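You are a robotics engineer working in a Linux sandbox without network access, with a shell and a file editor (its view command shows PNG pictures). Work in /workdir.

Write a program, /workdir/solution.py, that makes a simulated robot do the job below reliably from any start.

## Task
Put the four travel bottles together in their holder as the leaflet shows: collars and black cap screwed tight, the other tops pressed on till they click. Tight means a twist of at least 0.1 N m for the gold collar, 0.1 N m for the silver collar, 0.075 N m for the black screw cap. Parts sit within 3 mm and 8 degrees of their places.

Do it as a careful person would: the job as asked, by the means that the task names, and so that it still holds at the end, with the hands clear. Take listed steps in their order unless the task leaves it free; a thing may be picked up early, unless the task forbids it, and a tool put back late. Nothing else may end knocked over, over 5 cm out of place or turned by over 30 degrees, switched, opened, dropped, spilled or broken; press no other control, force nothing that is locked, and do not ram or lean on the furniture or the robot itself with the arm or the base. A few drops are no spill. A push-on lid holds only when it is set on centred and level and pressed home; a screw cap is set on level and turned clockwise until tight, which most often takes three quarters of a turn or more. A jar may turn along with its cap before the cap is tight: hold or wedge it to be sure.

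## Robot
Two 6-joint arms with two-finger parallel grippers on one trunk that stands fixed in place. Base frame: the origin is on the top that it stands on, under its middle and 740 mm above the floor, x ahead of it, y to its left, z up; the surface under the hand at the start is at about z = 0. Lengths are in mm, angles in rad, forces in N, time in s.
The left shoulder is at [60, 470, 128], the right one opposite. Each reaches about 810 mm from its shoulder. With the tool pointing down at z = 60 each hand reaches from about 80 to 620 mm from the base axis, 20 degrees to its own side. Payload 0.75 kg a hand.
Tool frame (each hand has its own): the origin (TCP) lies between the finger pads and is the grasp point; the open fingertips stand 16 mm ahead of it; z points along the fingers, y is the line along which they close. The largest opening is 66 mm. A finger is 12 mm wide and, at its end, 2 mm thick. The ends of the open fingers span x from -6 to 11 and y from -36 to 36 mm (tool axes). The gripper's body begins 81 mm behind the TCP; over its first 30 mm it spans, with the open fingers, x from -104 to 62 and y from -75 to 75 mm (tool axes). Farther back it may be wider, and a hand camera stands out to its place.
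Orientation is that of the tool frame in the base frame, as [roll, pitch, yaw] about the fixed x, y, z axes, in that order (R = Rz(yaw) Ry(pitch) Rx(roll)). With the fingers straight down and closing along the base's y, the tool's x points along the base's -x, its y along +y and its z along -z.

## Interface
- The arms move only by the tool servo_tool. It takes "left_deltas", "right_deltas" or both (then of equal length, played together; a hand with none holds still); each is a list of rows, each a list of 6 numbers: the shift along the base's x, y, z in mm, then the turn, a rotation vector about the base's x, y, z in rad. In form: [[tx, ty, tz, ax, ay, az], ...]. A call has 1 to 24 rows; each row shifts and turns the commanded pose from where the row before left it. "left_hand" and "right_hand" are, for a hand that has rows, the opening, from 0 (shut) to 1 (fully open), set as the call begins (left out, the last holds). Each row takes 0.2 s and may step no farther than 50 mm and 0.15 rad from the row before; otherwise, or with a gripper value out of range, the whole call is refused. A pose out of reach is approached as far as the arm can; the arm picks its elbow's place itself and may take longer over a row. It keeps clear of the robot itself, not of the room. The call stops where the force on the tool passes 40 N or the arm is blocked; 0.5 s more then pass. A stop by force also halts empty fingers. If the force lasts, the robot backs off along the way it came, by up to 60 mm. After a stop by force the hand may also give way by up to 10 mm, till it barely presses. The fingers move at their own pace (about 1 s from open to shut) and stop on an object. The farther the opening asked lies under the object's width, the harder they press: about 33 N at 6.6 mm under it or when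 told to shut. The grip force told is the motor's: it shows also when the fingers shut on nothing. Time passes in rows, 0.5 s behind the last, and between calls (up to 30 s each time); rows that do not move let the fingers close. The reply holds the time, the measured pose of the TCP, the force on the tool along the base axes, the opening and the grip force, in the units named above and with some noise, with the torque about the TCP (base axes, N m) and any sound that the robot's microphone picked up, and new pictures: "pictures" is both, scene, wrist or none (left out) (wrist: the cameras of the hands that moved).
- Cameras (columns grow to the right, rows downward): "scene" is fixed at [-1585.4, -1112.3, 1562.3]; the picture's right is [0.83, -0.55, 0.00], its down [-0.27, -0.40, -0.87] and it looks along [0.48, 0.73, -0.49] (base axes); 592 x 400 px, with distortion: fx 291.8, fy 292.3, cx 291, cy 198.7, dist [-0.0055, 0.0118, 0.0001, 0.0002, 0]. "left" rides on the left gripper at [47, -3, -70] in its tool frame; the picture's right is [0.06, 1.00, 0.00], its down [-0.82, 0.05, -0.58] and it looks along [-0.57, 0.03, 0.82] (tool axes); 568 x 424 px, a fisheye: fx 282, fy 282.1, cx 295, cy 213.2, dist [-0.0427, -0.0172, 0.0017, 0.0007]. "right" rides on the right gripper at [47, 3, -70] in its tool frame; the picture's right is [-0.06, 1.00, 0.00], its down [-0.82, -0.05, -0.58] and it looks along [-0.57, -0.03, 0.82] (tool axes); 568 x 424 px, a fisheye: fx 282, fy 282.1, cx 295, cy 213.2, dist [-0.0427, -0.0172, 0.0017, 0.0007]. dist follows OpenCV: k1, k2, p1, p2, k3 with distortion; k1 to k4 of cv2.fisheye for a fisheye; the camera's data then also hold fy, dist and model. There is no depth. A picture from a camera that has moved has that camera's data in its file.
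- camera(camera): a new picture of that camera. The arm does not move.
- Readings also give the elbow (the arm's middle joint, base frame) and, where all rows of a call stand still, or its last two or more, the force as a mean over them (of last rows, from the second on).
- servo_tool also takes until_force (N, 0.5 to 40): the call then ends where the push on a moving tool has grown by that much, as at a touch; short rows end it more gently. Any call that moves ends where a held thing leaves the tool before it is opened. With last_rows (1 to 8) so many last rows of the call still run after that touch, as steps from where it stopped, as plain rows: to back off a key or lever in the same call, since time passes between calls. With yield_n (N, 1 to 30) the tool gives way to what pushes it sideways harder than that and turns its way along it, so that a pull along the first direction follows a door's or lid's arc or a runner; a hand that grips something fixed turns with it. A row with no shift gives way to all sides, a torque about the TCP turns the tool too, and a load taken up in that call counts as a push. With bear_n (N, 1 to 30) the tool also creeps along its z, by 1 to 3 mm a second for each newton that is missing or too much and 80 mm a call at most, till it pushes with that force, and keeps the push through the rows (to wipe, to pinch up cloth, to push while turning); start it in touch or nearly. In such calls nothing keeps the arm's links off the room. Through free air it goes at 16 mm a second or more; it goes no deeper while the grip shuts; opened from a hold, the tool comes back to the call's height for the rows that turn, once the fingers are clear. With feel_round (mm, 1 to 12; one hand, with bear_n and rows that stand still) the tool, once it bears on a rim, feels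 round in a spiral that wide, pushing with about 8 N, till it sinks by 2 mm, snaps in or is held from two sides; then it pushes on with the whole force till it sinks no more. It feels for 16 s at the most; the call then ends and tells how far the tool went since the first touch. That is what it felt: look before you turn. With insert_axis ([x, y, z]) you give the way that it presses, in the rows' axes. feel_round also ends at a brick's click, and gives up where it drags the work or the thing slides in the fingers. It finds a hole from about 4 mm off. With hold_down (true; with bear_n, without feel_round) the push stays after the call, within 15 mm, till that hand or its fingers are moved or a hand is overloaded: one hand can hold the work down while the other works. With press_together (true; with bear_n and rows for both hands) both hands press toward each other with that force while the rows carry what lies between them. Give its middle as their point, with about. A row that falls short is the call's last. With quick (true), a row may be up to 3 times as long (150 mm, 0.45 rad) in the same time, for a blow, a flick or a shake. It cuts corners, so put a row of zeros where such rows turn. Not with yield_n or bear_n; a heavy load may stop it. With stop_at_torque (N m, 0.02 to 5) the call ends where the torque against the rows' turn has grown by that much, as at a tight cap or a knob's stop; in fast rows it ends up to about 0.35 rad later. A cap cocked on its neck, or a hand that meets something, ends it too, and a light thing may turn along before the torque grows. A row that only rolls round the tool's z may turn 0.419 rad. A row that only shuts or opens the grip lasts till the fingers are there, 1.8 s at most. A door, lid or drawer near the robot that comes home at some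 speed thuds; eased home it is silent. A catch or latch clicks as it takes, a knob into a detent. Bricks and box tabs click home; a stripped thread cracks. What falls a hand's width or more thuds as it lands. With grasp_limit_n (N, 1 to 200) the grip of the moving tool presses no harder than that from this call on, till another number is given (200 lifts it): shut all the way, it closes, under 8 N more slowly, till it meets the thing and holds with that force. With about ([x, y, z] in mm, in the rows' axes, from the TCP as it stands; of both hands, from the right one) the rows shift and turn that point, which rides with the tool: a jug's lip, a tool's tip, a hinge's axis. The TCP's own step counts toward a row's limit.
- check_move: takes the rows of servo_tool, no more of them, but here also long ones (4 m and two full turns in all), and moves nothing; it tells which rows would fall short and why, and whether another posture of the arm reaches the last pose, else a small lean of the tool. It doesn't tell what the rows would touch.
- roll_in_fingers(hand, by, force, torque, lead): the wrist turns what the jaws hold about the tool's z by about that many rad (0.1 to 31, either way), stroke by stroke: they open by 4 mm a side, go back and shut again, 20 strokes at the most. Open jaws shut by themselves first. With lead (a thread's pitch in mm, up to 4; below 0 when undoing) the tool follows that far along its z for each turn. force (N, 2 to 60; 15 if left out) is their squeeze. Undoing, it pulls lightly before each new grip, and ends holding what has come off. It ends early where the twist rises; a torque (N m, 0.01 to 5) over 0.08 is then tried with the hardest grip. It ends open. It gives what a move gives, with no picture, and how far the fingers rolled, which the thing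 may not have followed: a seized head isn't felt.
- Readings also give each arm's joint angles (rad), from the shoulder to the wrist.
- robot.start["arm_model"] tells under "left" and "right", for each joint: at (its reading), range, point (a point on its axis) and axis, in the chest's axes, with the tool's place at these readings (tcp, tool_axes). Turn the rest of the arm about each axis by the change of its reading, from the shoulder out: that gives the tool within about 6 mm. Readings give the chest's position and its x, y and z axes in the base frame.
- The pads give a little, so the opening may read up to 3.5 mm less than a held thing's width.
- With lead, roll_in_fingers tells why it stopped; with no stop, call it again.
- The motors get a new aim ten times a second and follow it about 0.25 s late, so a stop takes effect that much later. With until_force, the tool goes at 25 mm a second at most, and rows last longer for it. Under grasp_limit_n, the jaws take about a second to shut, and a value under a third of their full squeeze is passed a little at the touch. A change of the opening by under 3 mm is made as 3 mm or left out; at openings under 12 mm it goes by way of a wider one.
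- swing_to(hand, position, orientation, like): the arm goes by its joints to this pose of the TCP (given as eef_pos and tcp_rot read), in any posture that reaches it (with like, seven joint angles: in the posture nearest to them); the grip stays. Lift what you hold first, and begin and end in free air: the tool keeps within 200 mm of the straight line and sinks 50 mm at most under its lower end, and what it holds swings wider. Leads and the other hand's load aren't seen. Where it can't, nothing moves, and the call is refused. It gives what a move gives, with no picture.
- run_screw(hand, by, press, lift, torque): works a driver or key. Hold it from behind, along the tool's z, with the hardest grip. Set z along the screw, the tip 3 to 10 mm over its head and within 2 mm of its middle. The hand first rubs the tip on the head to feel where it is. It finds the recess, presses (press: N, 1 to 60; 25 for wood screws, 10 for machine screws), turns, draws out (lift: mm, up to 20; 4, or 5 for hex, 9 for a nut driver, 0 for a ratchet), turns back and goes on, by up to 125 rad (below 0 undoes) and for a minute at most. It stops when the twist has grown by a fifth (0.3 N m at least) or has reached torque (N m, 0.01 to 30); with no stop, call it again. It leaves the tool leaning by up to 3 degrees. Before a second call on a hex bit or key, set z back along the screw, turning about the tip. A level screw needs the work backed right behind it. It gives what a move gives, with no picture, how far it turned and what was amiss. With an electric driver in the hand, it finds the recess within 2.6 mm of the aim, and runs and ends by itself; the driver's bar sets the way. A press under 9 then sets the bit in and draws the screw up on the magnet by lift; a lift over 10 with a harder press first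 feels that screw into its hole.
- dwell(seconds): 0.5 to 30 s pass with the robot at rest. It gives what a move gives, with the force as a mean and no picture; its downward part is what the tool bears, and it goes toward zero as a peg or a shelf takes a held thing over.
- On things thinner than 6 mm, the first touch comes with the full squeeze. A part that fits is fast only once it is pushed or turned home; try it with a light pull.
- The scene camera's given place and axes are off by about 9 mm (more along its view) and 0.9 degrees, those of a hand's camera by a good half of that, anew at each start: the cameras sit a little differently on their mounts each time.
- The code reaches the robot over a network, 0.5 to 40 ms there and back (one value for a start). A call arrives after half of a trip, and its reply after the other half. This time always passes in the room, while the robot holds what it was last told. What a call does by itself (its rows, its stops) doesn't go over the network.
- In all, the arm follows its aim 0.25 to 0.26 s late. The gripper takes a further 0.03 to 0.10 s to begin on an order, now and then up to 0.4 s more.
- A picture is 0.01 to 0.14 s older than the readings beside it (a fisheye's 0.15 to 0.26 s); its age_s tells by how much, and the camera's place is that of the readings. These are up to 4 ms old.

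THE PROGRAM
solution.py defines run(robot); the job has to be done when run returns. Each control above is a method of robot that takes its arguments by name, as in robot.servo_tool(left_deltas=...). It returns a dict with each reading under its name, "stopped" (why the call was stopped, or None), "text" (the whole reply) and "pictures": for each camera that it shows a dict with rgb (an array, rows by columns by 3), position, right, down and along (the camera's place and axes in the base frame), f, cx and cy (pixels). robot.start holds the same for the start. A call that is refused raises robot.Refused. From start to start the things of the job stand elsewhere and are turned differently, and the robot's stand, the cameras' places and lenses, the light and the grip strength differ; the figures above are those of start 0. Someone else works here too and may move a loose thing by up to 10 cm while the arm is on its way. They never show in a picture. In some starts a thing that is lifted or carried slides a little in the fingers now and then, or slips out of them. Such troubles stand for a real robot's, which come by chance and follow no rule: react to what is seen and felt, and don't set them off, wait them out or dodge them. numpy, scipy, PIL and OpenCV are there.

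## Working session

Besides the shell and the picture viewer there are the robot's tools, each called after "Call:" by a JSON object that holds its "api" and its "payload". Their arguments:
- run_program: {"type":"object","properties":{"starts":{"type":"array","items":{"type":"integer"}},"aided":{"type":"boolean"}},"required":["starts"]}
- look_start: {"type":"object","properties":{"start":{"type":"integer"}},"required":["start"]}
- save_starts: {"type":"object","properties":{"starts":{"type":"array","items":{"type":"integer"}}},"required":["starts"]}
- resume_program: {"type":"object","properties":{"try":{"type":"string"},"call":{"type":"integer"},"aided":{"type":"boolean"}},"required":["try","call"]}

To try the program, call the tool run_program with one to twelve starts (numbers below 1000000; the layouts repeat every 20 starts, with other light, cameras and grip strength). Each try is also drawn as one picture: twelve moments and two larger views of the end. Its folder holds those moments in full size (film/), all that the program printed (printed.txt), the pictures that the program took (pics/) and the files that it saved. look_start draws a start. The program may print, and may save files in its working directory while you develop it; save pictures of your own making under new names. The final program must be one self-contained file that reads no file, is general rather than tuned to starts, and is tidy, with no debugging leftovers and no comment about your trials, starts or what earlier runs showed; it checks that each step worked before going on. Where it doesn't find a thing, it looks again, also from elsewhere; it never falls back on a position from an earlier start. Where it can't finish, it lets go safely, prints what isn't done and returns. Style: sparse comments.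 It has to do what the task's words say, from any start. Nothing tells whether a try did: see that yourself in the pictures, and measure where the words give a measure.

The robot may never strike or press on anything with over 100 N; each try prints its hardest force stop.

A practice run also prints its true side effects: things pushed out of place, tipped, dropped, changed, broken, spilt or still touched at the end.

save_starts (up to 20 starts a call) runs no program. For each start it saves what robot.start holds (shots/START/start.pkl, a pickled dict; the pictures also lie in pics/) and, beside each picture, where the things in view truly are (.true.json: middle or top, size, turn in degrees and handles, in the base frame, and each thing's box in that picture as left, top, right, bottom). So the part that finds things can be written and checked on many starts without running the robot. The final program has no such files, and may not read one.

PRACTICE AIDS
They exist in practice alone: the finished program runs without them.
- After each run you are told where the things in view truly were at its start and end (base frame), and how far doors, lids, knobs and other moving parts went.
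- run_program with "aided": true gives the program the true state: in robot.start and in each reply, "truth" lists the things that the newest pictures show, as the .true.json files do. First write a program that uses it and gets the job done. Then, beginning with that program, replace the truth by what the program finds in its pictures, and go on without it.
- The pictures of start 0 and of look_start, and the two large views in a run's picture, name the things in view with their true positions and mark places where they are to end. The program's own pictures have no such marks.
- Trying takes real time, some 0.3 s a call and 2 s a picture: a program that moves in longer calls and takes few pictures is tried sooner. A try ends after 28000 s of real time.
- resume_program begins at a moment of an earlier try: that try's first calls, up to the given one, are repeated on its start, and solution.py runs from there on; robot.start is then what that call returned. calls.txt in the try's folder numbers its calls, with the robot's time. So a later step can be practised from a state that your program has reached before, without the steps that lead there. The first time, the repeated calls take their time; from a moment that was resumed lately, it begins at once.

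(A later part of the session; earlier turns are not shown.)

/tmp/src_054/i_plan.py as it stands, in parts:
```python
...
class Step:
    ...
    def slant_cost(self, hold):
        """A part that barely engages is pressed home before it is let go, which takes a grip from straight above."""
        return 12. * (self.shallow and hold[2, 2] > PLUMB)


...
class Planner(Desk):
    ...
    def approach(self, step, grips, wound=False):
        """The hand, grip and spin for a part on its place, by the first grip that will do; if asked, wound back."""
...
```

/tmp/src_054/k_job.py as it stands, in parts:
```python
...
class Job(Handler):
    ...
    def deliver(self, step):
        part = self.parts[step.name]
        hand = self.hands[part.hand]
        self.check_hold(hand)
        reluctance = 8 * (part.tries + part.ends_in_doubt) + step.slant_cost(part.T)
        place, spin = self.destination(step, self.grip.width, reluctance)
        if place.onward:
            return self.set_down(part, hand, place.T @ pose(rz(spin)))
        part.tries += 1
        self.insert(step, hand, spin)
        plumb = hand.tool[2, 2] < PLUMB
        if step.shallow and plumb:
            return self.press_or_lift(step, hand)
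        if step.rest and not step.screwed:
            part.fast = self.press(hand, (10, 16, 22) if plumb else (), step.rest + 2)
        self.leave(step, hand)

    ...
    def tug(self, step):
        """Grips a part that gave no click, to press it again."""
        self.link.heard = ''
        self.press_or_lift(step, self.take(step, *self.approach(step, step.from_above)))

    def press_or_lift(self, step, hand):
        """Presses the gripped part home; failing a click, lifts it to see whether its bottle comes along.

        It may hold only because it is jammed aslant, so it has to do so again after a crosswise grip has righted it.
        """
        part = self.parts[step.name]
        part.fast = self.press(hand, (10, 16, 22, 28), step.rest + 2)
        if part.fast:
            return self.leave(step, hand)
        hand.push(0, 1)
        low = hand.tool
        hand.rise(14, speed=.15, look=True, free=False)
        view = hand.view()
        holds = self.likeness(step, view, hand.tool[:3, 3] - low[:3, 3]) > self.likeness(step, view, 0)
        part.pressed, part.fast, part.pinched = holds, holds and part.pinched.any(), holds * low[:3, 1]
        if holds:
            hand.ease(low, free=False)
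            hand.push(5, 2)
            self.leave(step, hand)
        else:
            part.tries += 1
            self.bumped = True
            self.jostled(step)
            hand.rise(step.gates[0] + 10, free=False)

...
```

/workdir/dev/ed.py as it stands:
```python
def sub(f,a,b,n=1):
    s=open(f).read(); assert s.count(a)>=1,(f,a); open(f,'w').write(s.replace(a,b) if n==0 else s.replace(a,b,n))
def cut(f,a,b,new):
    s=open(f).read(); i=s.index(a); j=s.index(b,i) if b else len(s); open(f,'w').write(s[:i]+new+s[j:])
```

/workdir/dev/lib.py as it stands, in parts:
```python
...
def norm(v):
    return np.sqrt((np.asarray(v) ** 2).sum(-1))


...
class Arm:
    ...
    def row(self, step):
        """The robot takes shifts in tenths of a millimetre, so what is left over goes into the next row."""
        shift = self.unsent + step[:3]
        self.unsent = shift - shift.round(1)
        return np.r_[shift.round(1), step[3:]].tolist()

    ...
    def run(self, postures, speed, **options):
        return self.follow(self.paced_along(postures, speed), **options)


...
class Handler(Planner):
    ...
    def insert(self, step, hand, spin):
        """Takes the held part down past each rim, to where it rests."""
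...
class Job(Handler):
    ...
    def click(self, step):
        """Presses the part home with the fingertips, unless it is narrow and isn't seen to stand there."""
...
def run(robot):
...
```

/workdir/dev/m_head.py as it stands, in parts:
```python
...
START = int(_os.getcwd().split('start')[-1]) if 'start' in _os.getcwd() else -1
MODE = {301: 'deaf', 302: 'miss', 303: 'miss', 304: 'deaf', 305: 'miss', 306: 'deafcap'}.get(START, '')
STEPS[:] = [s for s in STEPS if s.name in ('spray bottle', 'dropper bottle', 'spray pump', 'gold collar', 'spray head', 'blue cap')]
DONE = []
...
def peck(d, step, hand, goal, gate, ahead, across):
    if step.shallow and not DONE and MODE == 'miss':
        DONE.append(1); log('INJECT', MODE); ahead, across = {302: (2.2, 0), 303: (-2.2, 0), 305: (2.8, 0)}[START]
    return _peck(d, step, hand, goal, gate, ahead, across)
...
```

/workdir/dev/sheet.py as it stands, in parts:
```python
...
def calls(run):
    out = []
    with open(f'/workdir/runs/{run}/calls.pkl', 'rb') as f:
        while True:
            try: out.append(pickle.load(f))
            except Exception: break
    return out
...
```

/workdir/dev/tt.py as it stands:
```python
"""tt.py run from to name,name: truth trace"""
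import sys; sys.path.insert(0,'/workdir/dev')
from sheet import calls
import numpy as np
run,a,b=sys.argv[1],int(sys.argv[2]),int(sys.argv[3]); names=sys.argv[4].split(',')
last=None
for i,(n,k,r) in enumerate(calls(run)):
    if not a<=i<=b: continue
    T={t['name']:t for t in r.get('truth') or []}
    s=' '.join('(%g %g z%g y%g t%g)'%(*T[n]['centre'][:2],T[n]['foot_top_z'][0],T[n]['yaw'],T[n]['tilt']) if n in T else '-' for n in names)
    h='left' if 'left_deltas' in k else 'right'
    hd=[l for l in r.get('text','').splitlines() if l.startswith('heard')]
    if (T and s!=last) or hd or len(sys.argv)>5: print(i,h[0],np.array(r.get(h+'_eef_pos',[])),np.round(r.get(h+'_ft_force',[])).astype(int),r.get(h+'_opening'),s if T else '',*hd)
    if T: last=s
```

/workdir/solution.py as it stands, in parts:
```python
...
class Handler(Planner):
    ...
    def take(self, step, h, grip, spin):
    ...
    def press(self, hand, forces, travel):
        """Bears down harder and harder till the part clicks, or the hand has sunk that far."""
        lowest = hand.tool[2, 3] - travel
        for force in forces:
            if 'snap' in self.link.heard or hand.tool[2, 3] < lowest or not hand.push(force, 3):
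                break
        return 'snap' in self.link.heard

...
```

```bash
cd /workdir && for s in 318 311 314 316; do echo == $s; a=$(grep -A12 "spray head take" runs/054_start$s/out.txt | grep "heard: snap" | head -1 | awk '{print $2}'); python dev/tt.py 054_start$s $((a-7)) $((a+5)) 'spray head,spray pump,spray bottle' all | cut -c1-160;  python dev/tt.py 054_start$s $((a+6)) 700 'spray head' | grep "(" | awk '{print $1,$(NF-4),$(NF-3),$(NF-2),$(NF-1),$NF}' | uniq -f1 | tail -4; done
```

```text
== 318
459 l [186.4  56.3 141.9] [  4 -13   2] 13.3 (189 59 z121 y51 t0) (189 60 z20 y-60 t0) (190 59 z8 y0 t0)
460 l [186.7  56.7 131.1] [1 0 4] 13.3 (190 59 z111 y52 t1) (189 60 z20 y-60 t0) (190 59 z8 y0 t0)
461 l [186.1  56.4 126.4] [ 0 -3  5] 13.3 (189 59 z106 y51 t1) (189 59 z20 y-57 t1) (190 60 z8 y1 t1)
462 l [186.1  58.  124.6] [-2  2  7] 13.3 (189 60 z104 y51 t1) (189 60 z20 y-57 t1) (190 60 z8 y1 t0)
463 l [186.1  57.8 123.5] [-1  1 11] 13.3 (189 60 z103 y51 t1) (189 60 z20 y-57 t1) (190 60 z8 y1 t0)
464 l [185.9  57.6 122.6] [ 2 -6 19] 13.3 (189 60 z102 y51 t1) (189 60 z20 y-57 t0) (190 60 z8 y1 t0)
465 l [185.8  59.  119.4] [ 0 -4 21] 13.3 (189 61 z101 y49 t4) (189 60 z20 y-58 t1) (190 60 z8 y1 t0)
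466 l [185.2  61.8 109. ] [ 2 -8 22] 12.2 (189 63 z99 y37 t10) (189 61 z20 y-59 t1) (190 61 z8 y0 t0) heard: snap
467 l [185.5  62.1 108.3] [ 0  2 -2] 12.2 (189 63 z99 y37 t9) (189 62 z20 y-59 t1) (190 61 z8 y0 t1)
468 l [185.2  61.8 108.3] [ 1 -3 -1] 61.9 (189 61 z99 y37 t8) (189 60 z20 y-59 t0) (190 60 z8 y0 t0)
469 l [185.3  61.9 141.8] [ 0  0 -5] 61.9 (189 61 z99 y37 t8) (189 60 z20 y-59 t0) (190 60 z8 y0 t0)
470 l [249.3 479.7 260.3] [6 0 5] 65.7 (189 61 z99 y37 t8) (189 60 z20 y-59 t0) (190 60 z8 y0 t0)
471 r [278.8  88.1  40.5] [ -8 -16  -1] 65.4 (189 61 z99 y37 t8) (189 60 z20 y-59 t0) (190 60 z8 y0 t0)
472 (189 61 z99 y37 t8)
512 z99 y37 t8) heard: snap
542 (190 60 z99 y37 t8)
544 (190 60 z99 y36 t8)
== 311
474 l [167.3   1.   48.5] [ 0 -4 -4] 13.1 (167 4 z30 y-61 t0) (291 111 z20 y137 t0) (291 110 z8 y90 t0)
475 l [292.  107.  142.1] [  6 -11   0] 13.1 (291 109 z123 y-31 t0) (291 111 z20 y137 t0) (291 110 z8 y90 t0)
476 l [292.4 108.  129.1] [ 1 -1  3] 13.1 (292 110 z110 y-31 t0) (291 111 z20 y137 t0) (291 110 z8 y90 t0)
477 l [292.2 108.4 124.7] [ 1 -2  5] 13.1 (291 111 z105 y-31 t0) (291 111 z20 y137 t1) (291 110 z8 y90 t1)
478 l [291.5 108.6 123. ] [-1  2  8] 13.1 (290 111 z104 y-31 t1) (290 111 z20 y137 t0) (290 110 z8 y90 t0)
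479 l [291.4 108.5 122.1] [ 4 -5 14] 13.1 (290 111 z103 y-31 t1) (290 111 z20 y137 t0) (290 110 z8 y90 t0)
480 l [291.2 108.7 120.7] [ 0  2 16] 13.1 (290 111 z102 y-30 t0) (290 111 z20 y137 t0) (290 110 z8 y90 t0)
481 l [290.6 109.3 116.6] [ 3 -5 21] 13.1 (290 111 z99 y-26 t5) (290 111 z20 y137 t0) (290 110 z8 y90 t0) heard: snap
482 l [290.6 108.9 115.9] [ 1 -2 -1] 13.1 (290 111 z99 y-26 t5) (290 111 z20 y137 t0) (290 110 z8 y90 t0)
483 l [290.6 108.9 115.9] [ 0  0 -2] 62.1 (290 111 z99 y-26 t5) (290 111 z20 y137 t0) (290 110 z8 y90 t0)
484 l [291.1 109.6 149.9] [ 0  0 -6] 62.1 (290 111 z99 y-26 t5) (290 111 z20 y137 t0) (290 110 z8 y90 t0)
485 l [343.   90.2  84.5] [ 2 -2  3] 66.0 (290 111 z99 y-26 t5) (290 111 z20 y137 t0) (290 110 z8 y90 t0)
486 l [249.1 480.3 261.3] [ 5 -1  4] 66.0 (290 111 z99 y-26 t5) (290 111 z20 y137 t0) (290 110 z8 y90 t0)
487 (290 111 z99 y-26 t5)
545 z99 y-26 t5) heard: snap
== 314
450 l [283.7  58.1 132.9] [-1  1 -5] 13.2 (291 59 z109 y-167 t0) (291 59 z24 y-89 t0) (290 59 z12 y-90 t0)
451 l [284.5  56.4 132.6] [-7 10 -4] 13.2 (292 57 z109 y-167 t1) (291 58 z24 y-89 t2) (291 59 z12 y-90 t2)
452 l [285.1  56.2 128.4] [ 4 -5  8] 13.2 (292 57 z105 y-168 t1) (291 58 z20 y-89 t2) (291 59 z8 y-90 t2)
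453 l [284.5  58.5 127. ] [-4  6  7] 13.2 (292 59 z104 y-168 t2) (291 60 z20 y-89 t1) (291 60 z8 y-90 t1)
454 l [283.6  58.5 126.3] [-1  0 13] 13.2 (291 59 z103 y-169 t2) (291 60 z20 y-89 t0) (291 60 z8 y-90 t0)
455 l [282.8  58.3 124.5] [ 1 -4 18] 13.2 (291 59 z102 y-169 t3) (291 60 z20 y-89 t0) (290 60 z8 y-90 t0)
456 l [282.1  59.5 117.8] [ 0 -5 19] 12.9 (290 60 z99 y-174 t8) (291 60 z20 y-89 t0) (290 60 z8 y-90 t0)
457 l [281.5  60.7 107.9] [ 0 -4 23] 11.2 (290 60 z99 y-170 t4) (291 60 z20 y-89 t0) (291 60 z8 y-90 t0) heard: snap
458 l [281.2  61.2 108.6] [-2  1  0] 11.2 (290 60 z99 y-170 t4) (290 60 z20 y-89 t0) (290 60 z8 y-90 t0)
459 l [284.   61.8 110.8] [ 1 -1  1] 62.4 (290 60 z99 y-170 t4) (290 60 z20 y-89 t0) (290 60 z8 y-90 t0)
460 l [284.2  61.5 144. ] [ 0 -1 -5] 62.4 (290 60 z99 y-170 t4) (290 60 z20 y-89 t0) (290 60 z8 y-90 t0)
461 l [328.7 303.5  38.4] [ 0 -1  3] 66.0 (290 60 z99 y-170 t4) - (290 60 z8 y-90 t0)
462 l [369.9 303.6  53.4] [ 1 -1  3] 36.0 (290 60 z99 y-170 t4) - (290 60 z8 y-90 t0)
463 (290 60 z99 y-170 t4)
480 z99 y-170 t4) heard: snap
506 (290 60 z99 y-170 t4)
== 316
458 r [ 216.6 -492.2   49.3] [-1 -1 -6] 12.9 (216 -497 z31 y104 t0) (290 -40 z20 y4 t0) (290 -40 z8 y-90 t0)
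459 r [284.7 -39.  146.6] [ -6 -12  -4] 12.9 (290 -40 z125 y163 t0) (290 -40 z20 y4 t0) (290 -40 z8 y-90 t0)
460 r [284.9 -39.  132.4] [1 1 4] 12.9 (290 -40 z111 y163 t0) (290 -40 z20 y4 t0) (290 -40 z8 y-90 t0)
461 r [284.8 -38.7 127.9] [ 0 -2  3] 12.9 (290 -40 z106 y163 t0) (290 -39 z20 y4 t0) (290 -40 z8 y-90 t0)
462 r [284.9 -40.  125.9] [-2 -2  7] 12.9 (291 -41 z104 y163 t0) (291 -40 z20 y4 t1) (290 -40 z8 y-90 t1)
463 r [284.6 -40.8 124.7] [ 0  2 10] 12.9 (291 -42 z104 y163 t1) (291 -41 z20 y4 t1) (290 -41 z8 y-90 t1)
464 r [284.3 -42.  123.4] [-3 -4 15] 12.9 (291 -43 z102 y164 t2) (291 -42 z20 y4 t2) (290 -41 z8 y-90 t2)
465 r [284.1 -42.6 120. ] [-4 -4 18] 12.9 (291 -44 z99 y165 t3) (291 -42 z20 y4 t2) (290 -42 z8 y-90 t2) heard: snap
466 r [283.9 -42.8 120.5] [-3 -4 -3] 12.9 (290 -44 z99 y165 t3) (291 -42 z20 y4 t3) (290 -42 z8 y-90 t3)
467 r [284.6 -42.  120.6] [4 7 0] 62.4 (291 -39 z98 y165 t5) (291 -40 z20 y4 t0) (290 -40 z8 y-90 t0)
468 r [284.7 -41.5 153.6] [ 0  0 -6] 62.4 (291 -39 z98 y165 t5) (291 -40 z20 y4 t0) (290 -40 z8 y-90 t0)
469 r [400.7 -84.2  58.4] [2 3 3] 66.0 (291 -39 z98 y165 t5) (291 -40 z20 y4 t0) (290 -40 z8 y-90 t0)
470 r [ 248.8 -479.5  262.1] [4 0 4] 66.0 (291 -39 z98 y165 t5) (291 -40 z20 y4 t0) (290 -40 z8 y-90 t0)
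529 (291 -40 z98 y165 t4)
531 z98 y165 t4) heard: snap
532 (291 -40 z99 y165 t3)
533 (291 -40 z98 y165 t4)
```

```bash
cd /workdir && cat src/b_things.py; for r in 040 041 052; do python dev/verdict.py $r | grep -o "^[0-9_a-z]*\|'spray head': ([^)]*)" | tr '\n' ' '; echo; done
```

```text
FINGERS = {side: finger(side) for side in (1, -1)}
JAWS = open_jaws(JAW_EDGES)
WRIST_PARTS = Shape(box((-30, 45), (-75, 75), (-112, -80)), box((-104, 62), (-28, 28), (-150, -81)),
                    box((-35, 35), (-35, 35), (-215, -112)), box((30, 66), (-22, 22), (-90, -64)))

POCKETS = {'spray bottle': (90, 19), 'dropper bottle': (25, 16), 'roller bottle': (-33, 13),
           'dabber bottle': (-90, 17)}
HOLES = 67.5, 22.5, -22.5, -67.5
HANGS = {'spray pump': 61.5, 'pipette': 57.5, 'glass stopper': 42}
# How many degrees a flange props a lying part up; how far a soft part gives in the grip.
PROPPED = {'spray pump': 7, 'pipette': 5, 'gold collar': -15}
GIVE = {'red bulb': 7}


def holder_shape(hx=32, hy=125, top=26, pockets=POCKETS.values()):
    return Shape(box((-hx, hx), (-hy, hy), (0, top), 'wood'),
                 *[box((-11, 11), (s * hy, s * (hy + 22)), (0, 3)) for s in (1, -1)],
                 rims=[opening(square(y, half, top - 1.4), UP, 'wood', .7) for y, half in pockets])


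def rack_shape(hx=16, hy=99, top=70, beam=20, post=8, foot=4.3, fx=24.9, hole=4.6):
    return Shape(box((-hx, hx), (-hy, hy), (top - beam, top), 'wood'), box((-fx, fx), (-hy, hy), (0, foot), 'wood'),
                 *[box((-hx, hx), (s * (hy - post), s * hy), (foot, top - beam), 'wood') for s in (1, -1)],
                 *[box((-11, 11), (s * hy, s * (hy + 22)), (0, 3)) for s in (1, -1)],
                 rims=[opening(ring(top, hole) + [0, -22.5, 0], UP, 'wood')])


HOLDER, RACK = holder_shape(), rack_shape()
LEAFLET = Shape(Solid([(x, y, z) for y in (-210, 210) for x, z in ((0, 0), (193, 265), (193, 0))]))
LEAFLET_BERTH = Shape(Solid([(x, y, z) for y in (-222, 222) for x, z in ((36, 60), (188, 275), (200, 275), (200, 60))]))
STANDING = [(Shape(turned(None, (0, 55), (900, 55), n=12)), np.eye(4))] + [
    (Shape(turned(None, (0, 100), (25, 100), n=12), turned(None, (25, 65), (170, 65), n=12)),
     pose(p=shoulder(h) * [1, 1, 0])) for h in HANDS]
# The wall behind the holder, and the strip along it where other things stand; in the holder's frame.
BACKGROUND = Shape(box((345, 420), (-900, 900), (0, 130)), box((400, 500), (-900, 900), (0, 900)))

# Plan views for the search: height, look, and rectangles (x, y, half x, half y, weight).
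PLANS = {
    'holder': (26, 'wood', [(0, 0, 42, 135, -.5), (0, 0, 32, 125, 1),
                            *[(0, y, half, half, -1.5) for y, half in POCKETS.values()]]),
    'rack': (70, 'wood', [(8, 0, 24, 110, -.8), (0, 0, 16, 99, 1), (0, 0, 7, 80, .2)]),
    'leaflet': (0, 'white', [(-5, 0, 25, 235, -1), (10, 0, 10, 210, 1.5)])}

SHAPES = {
    'spray bottle': bottle('blue', 18, 5.8, 55.8, 60, 15.2, 9.6, 74),
    'dropper bottle': bottle('green', 15, 4.8, 49.7, 54, 12.2, 8.1, 68),
    'roller bottle': bottle('orange', 12, 3.8, 55.7, 60, 9.2, 7.1, 74),
    'dabber bottle': bottle('magenta', 16, 5.2, 35.7, 40, 13.2, 8.1, 54),
    'blue cap': Shape(turned('blue', (0, 16.85), (45.5, 16.85), (46.1, 16.2)),
                      rims=[opening(ring(0, 14), -UP, 'blue')]),
    'gold collar': Shape(turned('gold', (0, 16.5), (1.8, 16.5)),
                         turned('gold', (1.8, 13.6), (12.8, 13.6), (14.3, 12.5)),
                         rims=[opening(ring(14.3, 6.45), UP, 'gold', .15)]),
    'red bulb': Shape(turned('red', (0, 8.2), (21, 9), (26, 8.7), (30.5, 7.3), (33.3, 4)),
                      rims=[opening(ring(0, 4.3), -UP, 'red')]),
    'black screw cap': Shape(turned('black', (0, 11), (29.2, 11), (30, 10.2)),
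                             rims=[opening(ring(0, 7.7), -UP, 'silver')]),
    'silver collar': Shape(turned('silver', (0, 12), (12.8, 12), (14.3, 11.2), slop=.3),
                           rims=[opening(ring(14.3, 4.6), UP, 'silver', .15), opening(ring(0, 8.9), -UP, 'silver')]),
    'spray head': Shape(turned('black', (0, 7), (13.3, 7), (13.9, 6.4)), rims=[opening(ring(0, 2.3), -UP, 'silver')]),
    'roller ball': Shape(turned('white', (0, 3.2), (1, 3.9), (8, 3.9), slop=.3),
                         turned('white', (8, 6.9), (16, 6.9), (19.7, 5.2), slop=.3),
                         turned('silver', (19.7, 4), (22, 2.8), (23, 1), slop=.5)),
    'spray pump': Shape(turned('white', (0, 1.55), (41, 1.55), n=12), turned(None, (41, 2), (46, 3.4), (61.5, 4)),
                        turned('white', (61.5, 9), (63, 9)), turned('white', (63, 6.05), (76.4, 6.05)),
                        turned('white', (76.4, 2), (85.3, 2), n=12)),
    'pipette': Shape(turned('white', (0, 1), (8, 3.4), (57.5, 3.4), n=12), turned('white', (57.5, 7.5), (59, 7.5)),
                     turned('white', (59, 4.1), (72.7, 4.1), (73.4, 3.4))),
    'glass stopper': Shape(turned('pink', (0, 1.5), (34, 1.5), n=12), turned(None, (34, 4), (42, 4)),
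                           turned('pink', (42, 7), (46.6, 8.7), (59, 8.6), (72.2, 2.1)))}
040_start276 040_start278 040_start279 040_start281 040_start282 'spray head': (0.0, -1.0, 8) 040_start283 040_start284 040_start285 'spray head': (232.3, -99.0, 0) 040_start286 040_start287 040_start288 040_start289 
041_start285 041_start290 041_start291 041_start292 'spray head': (150.7, -99.0, 0) 041_start293 041_start294 041_start295 041_start296 'spray head': (463.1, -99.0, 0) 041_start297 041_start298 'spray head': (4.5, 0.0, 36) 041_start299 041_start300 
052_start425 052_start432 052_start457 052_start461 052_start463 052_start474 'spray head': (1.0, 0.0, 4) 052_start481 052_start483 052_start487 052_start488 052_start554 052_start557 
```

```bash
cd /workdir && cat > /tmp/h1.py <<'E'
import glob,re
for d in sorted(glob.glob('/workdir/runs/0[2345]*/out.txt')):
    s=open(d).read()
    if 'spray head take' not in s: continue
    s=s[s.index('spray head take'):]
    m=re.search(r'\] (red bulb|blue cap) take|  end\?.*\n.*\n.*(red bulb|blue cap) take',s); s=s[:m.start()] if m else s
    ev=[]
    for l in s.splitlines():
        if 'head take' in l: ev.append('take'+l.split('take')[1].split()[1])
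        elif 'head click' in l: ev.append('CLICK')
        elif 'press' in l: ev.append('p'+l.split('press ')[1][0]+re.search(r'(-?\d+)\]',l.split('F[')[1]).group(1))
        elif '  left' in l:
            m=re.search(r'z(-?\d+) yaw-?\d+ tilt(\d+)',l); ev.append('[z%s t%s]'%m.groups() if m else '[?]')
    print(d.split('/')[3][:3]+d.split('/')[3][9:].rjust(4),' '.join(ev)[:110])
E
python /tmp/h1.py | awk '{k=($0~/CLICK/)?"A":"B"; if(k=="A") print; else {b=b" "$NF}} END{print b}'; python /tmp/h1.py | grep -v CLICK | grep -o "pT[0-9]* \[z[0-9]* t[0-9]*\]" | sed 's/pT//;s/\[z[0-9]* t//;s/\]//' | sort -n | awk '{printf "%s:%s ",$1,$2}'
```

```text
020  50 take-30 pF6 [z103 t5] CLICK pT25 [z99 t1]
020  53 take-30 pF2 [z104 t1] CLICK pT14 [z99 t3]
020  55 take-15 pF3 [z104 t0] CLICK pT19 [z98 t1]
020  58 take-30 pF6 [z104 t1] CLICK pT22 [z98 t1]
021  63 take15 pF7 [z104 t1] CLICK pF27 [z98 t1] CLICK pF33 [z98 t1] CLICK pF34 [z98 t2] take0 [z98 t1]
021  64 take30 pF3 [z104 t1] CLICK pT23 [z99 t2]
021  67 take-15 pF6 [z105 t2] CLICK pT24 [z99 t0]
021  68 take15 pF8 [z104 t0] CLICK pT16 [z99 t0]
028  71 take-30 pF10 [z103 t4] CLICK pT22 [z99 t0]
028  74 take-15 pF5 [z105 t1] CLICK pT15 [z99 t3]
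028  77 take-30 pF11 [z104 t1] CLICK pT22 [z98 t1]
028  82 take15 pF7 [z103 t2] CLICK pT12 [z99 t0]
028  85 take-15 pF-1 [z104 t1] CLICK pT22 [z98 t1]
028  86 take15 pF8 [z103 t3] CLICK pT19 [z98 t4]
 t2] t2] take0 t3] t4]
14:2 16:2 20:3 24:4 Traceback (most recent call last):
  File "/tmp/h1.py", line 11, in <module>
    elif 'press' in l: ev.append('p'+l.split('press ')[1][0]+re.search(r'(-?\d+)\]',l.split('F[')[1]).group(1))
                                     ~~~~~~~~~~~~~~~~~^^^
IndexError: list index out of range
Traceback (most recent call last):
  File "/tmp/h1.py", line 11, in <module>
    elif 'press' in l: ev.append('p'+l.split('press ')[1][0]+re.search(r'(-?\d+)\]',l.split('F[')[1]).group(1))
                                     ~~~~~~~~~~~~~~~~~^^^
IndexError: list index out of range
```

```bash
cd /workdir && sed -i "s/elif 'press' in l:/elif ']   press ' in l:/" /tmp/h1.py && python /tmp/h1.py | grep -v "^02[018]" | grep CLICK | sed 's/  */ /g' | cut -c1-90 | paste - - ; python /tmp/h1.py | grep -v CLICK | grep -o "pT[0-9]* \[z[0-9]* t[0-9]*\]" | sed 's/pT//;s/\[z[0-9]* t//;s/\]//' | sort -n | awk '{printf "%s:%s ",$1,$2}'
```

```text
031 101 take-15 pF4 [z104 t0] CLICK pT19 [z99 t1]	031 106 take15 pF7 [z104 t1] CLICK pT16 [z99 t2]
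031 107 take-15 pF8 [z104 t2] CLICK pT19 [z99 t0]	031 119 take15 pF6 [z104 t0] CLICK pT16 [z99 t0]
031 127 take-15 pF5 [z104 t1] CLICK pT25 [z99 t1]	031 90 take-30 pF5 [z104 t2] CLICK pT24 [z99 t1]
031 91 take-30 pF3 [z104 t0] CLICK pT21 [z99 t0]	031 93 take-30 pF6 [z104 t1] CLICK pT23 [z99 t1]
031 99 take15 pF5 [z104 t0] CLICK pT14 [z98 t0]	032 141 take-15 pF10 [z103 t1] CLICK pF31 [z99 t0] take0 pF17 take60
032 142 take15 pF-2 [z104 t1] CLICK pT16 [z99 t1]	032 143 take15 pF10 [z103 t1] CLICK pT17 [z99 t1]
032 144 take45 pF3 [z106 t1] CLICK pT24 [z98 t1]	032 145 take-15 pF7 [z103 t8] CLICK pT22 [z99 t1]
032 146 take15 pF8 [z96 t55] CLICK take0 take0 take0 take0 pF-1	032 154 take-15 pF-5 [z104 t2] CLICK pT16 [z98 t3]
032 155 take-15 pF7 [z104 t1] CLICK pT22 [z99 t2]	032 157 take-30 pF10 [z103 t0] CLICK pT18 [z99 t2]
033 161 take-15 pF10 [z103 t1] CLICK pT13 [z99 t1]	033 162 take15 pF8 [z104 t1] CLICK pT24 [z98 t1]
033 163 take15 pF7 [z104 t2] CLICK pT26 [z98 t2]	033 164 take30 pF3 [z104 t1] CLICK pT20 [z98 t1]
033 165 take-15 pF7 [z104 t2] CLICK pT21 [z99 t1]	033 168 take-15 pF2 [z104 t0] CLICK pT23 [z98 t2]
033 169 take-30 pF8 [z104 t0] CLICK pT16 [z99 t0]	033 174 take-15 pF6 [z104 t1] CLICK pT14 [z99 t3]
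033 175 take-15 pF7 [z104 t1] CLICK pT20 [z99 t2]	033 177 take-30 pF7 [z104 t0] CLICK pT19 [z99 t2]
034 183 take15 pF11 [z103 t2] CLICK pT15 [z98 t1]	034 186 take15 pF7 [z104 t1] CLICK pT22 [z99 t3]
034 187 take-15 pF9 [z104 t1] CLICK pT21 [z99 t1]	034 190 take-30 pF8 [z103 t1] CLICK pT28 [z99 t1]
034 191 take-30 pF9 [z103 t1] CLICK pT23 [z99 t0]	034 193 take-30 pF11 [z103 t4] CLICK pT26 [z98 t8]
034 196 take-30 take-30 pF7 [z104 t2] CLICK pT21 [z98 t4]	034 198 take-30 pF9 [z102 t2] CLICK pT18 [z99 t0]
034 199 take15 pF4 [z104 t1] CLICK pT23 [z98 t1]	034 206 take15 pF7 [z103 t1] CLICK pT23 [z98 t4]
035 221 take-15 pF8 [z104 t1] CLICK pT16 [z99 t1]	035 222 take15 pF11 [z104 t1] CLICK pT23 [z99 t1]
035 224 take45 pF10 [z102 t3] CLICK pT15 [z98 t1]	035 225 take-15 pF6 [z102 t1] CLICK pT13 [z98 t1]
035 229 take-30 pF11 [z102 t1] CLICK pT13 [z100 t1]	035 231 take-30 pF6 take-15 pF9 [z104 t2] CLICK pT14 [z98 t0]
035 233 take-30 pF8 [z102 t1] CLICK pT16 [z98 t0]	035 234 take15 pF7 [z104 t1] CLICK pT16 [z99 t3]
035 235 take-15 pF13 [z103 t0] CLICK take0 pT20 [z99 t1]	035 237 take-30 pF12 [z104 t1] CLICK pT27 [z99 t2]
037 228 take-15 pF6 [z104 t2] CLICK pT19 [z99 t1]	037 243 take15 pF10 [z104 t1] CLICK pT23 [z98 t0]
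037 246 take15 pF6 [z103 t0] CLICK pT17 [z99 t2]	037 247 take-15 pF13 [z102 t1] CLICK pT20 [z99 t1]
037 248 take15 pF10 [z103 t1] CLICK pT18 [z99 t0]	037 250 take-30 pF9 [z104 t2] CLICK pT23 [z98 t1]
037 254 take-15 pF14 [z103 t1] CLICK pT21 [z99 t2]	037 258 take-30 pF10 [z103 t1] CLICK pT21 [z98 t1]
037 259 take15 pF11 [z103 t2] CLICK pT19 [z100 t1]	039 260 take0 pF12 take0 pF23 take0 pF24 take0 pF21 take0 pF18 take-75 take52 pF10 [z102 t
039 270 take0 take-125 take52 pF9 [z103 t5] CLICK pT24 [z99 t1]	
12:2 12:4 13:1 13:1 14:0 14:1 14:1 14:1 14:2 15:0 15:1 15:1 15:1 15:1 15:2 15:2 15:2 15:4 16:1 16:1 16:1 16:1 16:2 16:2 16:2 16:3 17:0 17:0 17:1 17:1 17:1 17:1 18:0 18:0 18:1 18:2 18:2 18:4 18:4 18:5 19:1 19:4 19:9 20:0 20:1 20:1 20:2 20:3 20:3 21:1 21:2 21:3 21:5 22:0 22:1 22:1 22:1 22:3 22:8 23:0 23:1 23:4 24:0 24:0 24:1 24:3 24:4 24:4 25:1 
```

```bash
cd /workdir && for r in 034_start193 034_start196 034_start206 028_start86; do echo == $r; a=$(grep -A12 "spray head click" runs/$r/out.txt | grep "heard: snap" | head -1 | awk '{print $2}'); python dev/tt.py $r $((a-5)) $((a+2)) 'spray head,spray pump' all | cut -c1-160; python - $r $a <<'E'
import sys; sys.path.insert(0,'/workdir/dev')
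from sheet import calls
import numpy as np
from scipy.spatial.transform import Rotation as R
n,k,r=list(calls(sys.argv[1]))[int(sys.argv[2])]; h='left' if 'left_deltas' in k else 'right'
M=R.from_euler('xyz',r[h+'_tcp_rot']).as_matrix(); print('z',np.degrees(M[:2,2]).round(1),'y',M[:,1].round(2),[t for t in r['truth'] if t['name']=='spray head'])
E
done
```

```text
== 034_start193
== 034_start196
== 034_start206
== 028_start86Traceback (most recent call last):
  File "/workdir/dev/tt.py", line 7, in <module>
    for i,(n,k,r) in enumerate(calls(run)):
                               ~~~~~^^^^^
  File "/workdir/dev/sheet.py", line 33, in calls
    with open(f'/workdir/runs/{run}/calls.pkl', 'rb') as f:
         ~~~~^^^^^^^^^^^^^^^^^^^^^^^^^^^^^^^^^^^^^^^^
FileNotFoundError: [Errno 2] No such file or directory: '/workdir/runs/034_start193/calls.pkl'
Traceback (most recent call last):
  File "<stdin>", line 5, in <module>
  File "/workdir/dev/sheet.py", line 33, in calls
    with open(f'/workdir/runs/{run}/calls.pkl', 'rb') as f:
         ~~~~^^^^^^^^^^^^^^^^^^^^^^^^^^^^^^^^^^^^^^^^
FileNotFoundError: [Errno 2] No such file or directory: '/workdir/runs/034_start193/calls.pkl'
Traceback (most recent call last):
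  File "/workdir/dev/tt.py", line 7, in <module>
    for i,(n,k,r) in enumerate(calls(run)):
                               ~~~~~^^^^^
  File "/workdir/dev/sheet.py", line 33, in calls
    with open(f'/workdir/runs/{run}/calls.pkl', 'rb') as f:
         ~~~~^^^^^^^^^^^^^^^^^^^^^^^^^^^^^^^^^^^^^^^^
FileNotFoundError: [Errno 2] No such file or directory: '/workdir/runs/034_start196/calls.pkl'
Traceback (most recent call last):
  File "<stdin>", line 5, in <module>
  File "/workdir/dev/sheet.py", line 33, in calls
    with open(f'/workdir/runs/{run}/calls.pkl', 'rb') as f:
         ~~~~^^^^^^^^^^^^^^^^^^^^^^^^^^^^^^^^^^^^^^^^
FileNotFoundError: [Errno 2] No such file or directory: '/workdir/runs/034_start196/calls.pkl'
Traceback (most recent call last):
  File "/workdir/dev/tt.py", line 7, in <module>
    for i,(n,k,r) in enumerate(calls(run)):
                               ~~~~~^^^^^
  File "/workdir/dev/sheet.py", line 33, in calls
    with open(f'/workdir/runs/{run}/calls.pkl', 'rb') as f:
         ~~~~^^^^^^^^^^^^^^^^^^^^^^^^^^^^^^^^^^^^^^^^
FileNotFoundError: [Errno 2] No such file or directory: '/workdir/runs/034_start206/calls.pkl'
Traceback (most recent call last):
  File "<stdin>", line 5, in <module>
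  File "/workdir/dev/sheet.py", line 33, in calls
    with open(f'/workdir/runs/{run}/calls.pkl', 'rb') as f:
         ~~~~^^^^^^^^^^^^^^^^^^^^^^^^^^^^^^^^^^^^^^^^
FileNotFoundError: [Errno 2] No such file or directory: '/workdir/runs/034_start206/calls.pkl'
Traceback (most recent call last):
  File "/workdir/dev/tt.py", line 7, in <module>
    for i,(n,k,r) in enumerate(calls(run)):
                               ~~~~~^^^^^
  File "/workdir/dev/sheet.py", line 33, in calls
    with open(f'/workdir/runs/{run}/calls.pkl', 'rb') as f:
         ~~~~^^^^^^^^^^^^^^^^^^^^^^^^^^^^^^^^^^^^^^^^
FileNotFoundError: [Errno 2] No such file or directory: '/workdir/runs/028_start86/calls.pkl'
Traceback (most recent call last):
  File "<stdin>", line 5, in <module>
  File "/workdir/dev/sheet.py", line 33, in calls
    with open(f'/workdir/runs/{run}/calls.pkl', 'rb') as f:
         ~~~~^^^^^^^^^^^^^^^^^^^^^^^^^^^^^^^^^^^^^^^^
FileNotFoundError: [Errno 2] No such file or directory: '/workdir/runs/028_start86/calls.pkl'
```

```bash
cd /workdir && df -h . | tail -1; ls runs/034_start193; ls runs/*/calls.pkl | cut -d/ -f2 | cut -c1-3 | uniq -c | tr '\n' ' '; grep -A8 "spray head take" runs/034_start193/out.txt | cut -c1-150; grep -A4 "spray head click" runs/034_start193/out.txt | cut -c1-150; a=$(grep -A12 "spray head click" runs/034_start193/out.txt | grep "heard: snap" | head -1 | awk '{print $2}'); sed -n "$((a-3)),$((a+1))p" runs/034_start193/calls.txt | cut -c1-300
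```

```text
/dev/vda        252G   20G   62G  25% /
calls.txt
ctl.txt
film.png
looks.pkl
out.txt
printed.txt
solution.py
     10 007       1 008       2 010       1 011       1 012       1 013       2 015      10 018       6 019       4 020      12 035      12 036      12 037      11 038       8 039      12 040      12 041      12 052       6 053      12 054 [453 764s] spray head take right -30 [220 -337 z-0 tilt0] (226 -337 z0 yaw128 tilt0)
[462 785s]     unseen ['spray pump'] ['(291 109 z20 yaw-147 tilt0)']
[463 787s]     unseen ['spray pump'] ['(291 109 z20 yaw-147 tilt0)']
[471 796s]   press False F[ 2  6 11] M[ 0.02  0.26 -0.01] op 13.2 26N
[474 801s]     unseen ['spray pump'] ['(291 109 z20 yaw-147 tilt0)']
[474 801s]   left  [-0.2  0.2  6.3] (290 110 z103 yaw-1 tilt4) (290 110 z8 yaw90 tilt0)
[474 801s] spray head click [281 111 z105 tilt0] (290 110 z103 yaw-1 tilt4)
[476 809s]     unseen ['spray pump'] ['(290 110 z20 yaw-147 tilt0)']
[477 811s]     unseen ['spray pump'] ['(290 110 z20 yaw-147 tilt0)']
[474 801s] spray head click [281 111 z105 tilt0] (290 110 z103 yaw-1 tilt4)
[476 809s]     unseen ['spray pump'] ['(290 110 z20 yaw-147 tilt0)']
[477 811s]     unseen ['spray pump'] ['(290 110 z20 yaw-147 tilt0)']
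   TEXT 485 heard: snap
[485 820s]   press True F[ 6 -8 26] M[0.12 0.09 0.  ] op 5.8 0N
482 816.3 s servo_tool
483 817.6 s servo_tool
484 819.1 s servo_tool
485 820.4 s servo_tool
486 821.4 s servo_tool
```

```bash
cd /workdir && cat > /tmp/h2.py <<'E'
import glob,re,sys; sys.path.insert(0,'/workdir/dev')
from sheet import calls
import numpy as np
np.set_printoptions(precision=1,suppress=True,linewidth=200)
for d in sorted(glob.glob('/workdir/runs/%s*/out.txt'%sys.argv[1])):
    s=open(d).read(); run=d.split('/')[3]
    m=re.search(r'\[(\d+) \d+s\] spray head click(?:.*\n){1,6}?   TEXT (\d+) heard: snap',s)
    if not m: continue
    a,b=map(int,m.groups()); C=list(calls(run)); h='left' if 'left_deltas' in C[b][1] else 'right'; row=[]; p0=None
    sh=np.array([60,470 if h=='left' else -470])
    for i in range(a+3,b+3):
        r=C[i][2]; p=np.array(r[h+'_eef_pos']); F=np.array(r[h+'_ft_force']); T={t['name']:t for t in r['truth']}
        if p[2]>C[b][2][h+'_eef_pos'][2]+7 and i<=b: p0=p; continue
        if p0 is None: p0=p
        u=(p[:2]-sh)/np.linalg.norm(p[:2]-sh); v=np.array([-u[1],u[0]])
        t='t%s/%s'%(T.get('spray head',{}).get('tilt'),T.get('spray bottle',{}).get('tilt'))
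        row.append('(%.1f %.1f F%.0f,%.0f %s)'%((p-p0)[:2]@u,(p-p0)[:2]@v,F[:2]@u,F[2],t) if i<=b else t)
    print(run[9:],h[0],' '.join(row))
E
python /tmp/h2.py '03[57]'
```

```text
221 l (1.1 -0.6 F4,10 t1/1) (0.1 0.2 F-0,13 t2/0) (0.1 0.4 F3,16 t1/0) t1/0 t1/0
222 l (1.1 -0.1 F2,7 t1/0) (1.0 -0.0 F2,12 t1/0) (0.8 -0.1 F4,18 t1/0) (0.8 0.1 F8,23 t1/0) t1/0 t1/0
224 l (1.4 -0.8 F4,10 t1/0) (0.7 -0.4 F-3,14 t1/0) (-0.1 -0.7 F-3,15 t1/1) t1/0 t1/0
225 l (0.7 -1.1 F4,3 t1/0) (-0.4 -0.9 F-10,-3 t1/0) (0.6 -0.5 F2,4 t1/0) (0.5 -0.5 F4,13 t1/0) (0.1 0.3 F-2,13 t1/0) t1/0 t1/0
229 l (0.0 0.0 F4,2 t1/0) (0.5 0.7 F-1,6 t1/0) (0.2 0.8 F2,13 t1/0) t1/0 t1/0
231 l (-0.1 0.6 F0,6 t0/0) (-0.4 0.1 F4,12 t1/0) (-0.5 0.5 F4,14 t1/0) t1/0 t0/0
233 l (1.7 0.1 F3,5 t1/0) (1.7 0.0 F-0,12 t1/0) (0.9 0.4 F2,16 t1/1) t1/1 t0/0
234 l (-0.1 -0.0 F-9,4 t0/0) (-1.1 0.0 F-3,12 t1/1) (-1.6 0.2 F5,16 t2/1) t2/1 t3/0
235 l (1.6 0.0 F1,3 t0/0) (1.1 0.2 F12,1 t0/0) (0.7 0.3 F7,-0 t0/0) (0.7 -0.0 F-1,12 t0/0) (-0.0 -0.1 F-1,15 t1/0) (-0.1 -0.3 F4,20 t1/0) t1/0 t1/0
237 l (0.0 0.0 F-4,7 t1/0) (-0.5 0.3 F-3,14 t1/0) (-0.9 0.7 F1,20 t2/0) (-1.4 1.0 F3,27 t2/0) t2/0 t2/0
228 l (0.7 -1.9 F-12,-3 t2/0) (1.8 -1.9 F13,4 t1/0) (1.6 -1.6 F7,14 t1/0) (1.7 -1.7 F-5,16 t1/0) (1.5 -1.6 F-6,19 t1/0) t1/0 t1/0
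243 l (0.6 0.1 F7,7 t1/0) (-0.1 -0.3 F2,13 t0/0) (-0.2 -0.1 F8,19 t0/0) (-0.3 -0.0 F7,23 t0/0) t0/1 t0/0
246 r (0.1 0.1 F4,8 t0/0) (-0.6 0.2 F-4,11 t1/0) (-0.5 0.9 F7,17 t2/0) t2/0 t2/0
247 l (0.7 -0.5 F7,8 t0/0) (0.7 -0.0 F4,15 t0/0) (0.4 0.1 F6,20 t1/0) t1/0 t1/0
248 l (-0.2 -0.4 F-1,3 t1/0) (-0.6 -0.4 F-4,10 t0/0) (-0.5 -0.3 F8,18 t0/0) t0/0 t0/0
250 l (0.7 0.0 F-1,7 t1/0) (0.7 -0.3 F2,14 t0/0) (0.5 -0.3 F1,20 t0/0) (0.1 -0.2 F7,23 t1/0) t1/0 t1/0
254 l (1.6 0.2 F1,7 t1/0) (1.1 -0.0 F-5,12 t0/0) (0.9 -0.6 F4,18 t1/0) (0.1 -0.9 F-2,21 t3/1) t2/0 t2/0
258 r (0.2 0.1 F5,-1 t1/0) (-0.1 -0.2 F-4,9 t1/0) (0.2 -0.3 F9,20 t1/0) (-0.4 -0.6 F3,21 t1/0) t1/0 t1/0
259 l (0.1 -0.0 F-0,3 t2/0) (1.0 -0.0 F-1,8 t0/0) (0.6 -0.2 F-1,14 t1/0) (0.3 -0.0 F5,19 t1/0) t1/0 t1/0
```

```bash
cd /workdir && python - <<'E'
import sys; sys.path.insert(0,'dev')
from ed import *
sub('src/k_job.py','return self.press_or_lift(step, hand)','return self.press_or_lift(step, hand, .5)')
sub('src/k_job.py','self.take(step, *self.approach(step, step.from_above)))\n\n    def press_or_lift(self, step, hand):','self.take(step, *self.approach(step, step.from_above)), step.rest + 2)\n\n    def press_or_lift(self, step, hand, travel):')
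sub('src/k_job.py','"""Presses the gripped part home; failing a click,','"""Presses the gripped part on that far; failing a click,')
sub('src/k_job.py','part.fast = self.press(hand, (10, 16, 22, 28), step.rest + 2)','part.fast = self.press(hand, (10, 16, 22, 28), travel)')
sub('src/k_job.py','part.pressed, part.fast, part.pinched = holds, holds','part.pressed, part.fast, part.pinched = holds and part.pressed, holds')
sub('src/i_plan.py','A part that barely engages is pressed home before','A part that barely engages is pressed on before')
cut('dev/m_head.py','MODE = {','STEPS[:]',"MODE = {325: 'miss', 330: 'miss'}.get(START, '')\n")
sub('dev/m_head.py','{302: (2.2, 0), 303: (-2.2, 0), 305: (2.8, 0)}','{325: (2.8, 0), 330: (-2.8, 0)}')
sub('dev/m_head.py',"'spray bottle', 'dropper bottle', 'spray pump', 'gold collar', 'spray head', 'blue cap'","'spray bottle', 'spray pump', 'gold collar', 'spray head'")
E
awk 'length>120' src/*.py; python build.py dev/m_head.py && cp -r src /tmp/src_055 && python -c "import ast;ast.parse(open('solution.py').read())"; sed -n '/def press_or_lift/,/def recover/p' src/k_job.py
```

```text
    def press_or_lift(self, step, hand, travel):
        """Presses the gripped part on that far; failing a click, lifts it to see whether its bottle comes along.

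        It may hold only because it is jammed aslant, so it has to do so again after a crosswise grip has righted it.
        """
        part = self.parts[step.name]
        part.fast = self.press(hand, (10, 16, 22, 28), travel)
        if part.fast:
            return self.leave(step, hand)
        hand.push(0, 1)
        low = hand.tool
        hand.rise(14, speed=.15, look=True, free=False)
        view = hand.view()
        holds = self.likeness(step, view, hand.tool[:3, 3] - low[:3, 3]) > self.likeness(step, view, 0)
        part.pressed, part.fast, part.pinched = holds and part.pressed, holds and part.pinched.any(), holds * low[:3, 1]
        if holds:
            hand.ease(low, free=False)
            hand.push(5, 2)
            self.leave(step, hand)
        else:
            part.tries += 1
            self.bumped = True
            self.jostled(step)
            hand.rise(step.gates[0] + 10, free=False)

    def recover(self, trouble):
```

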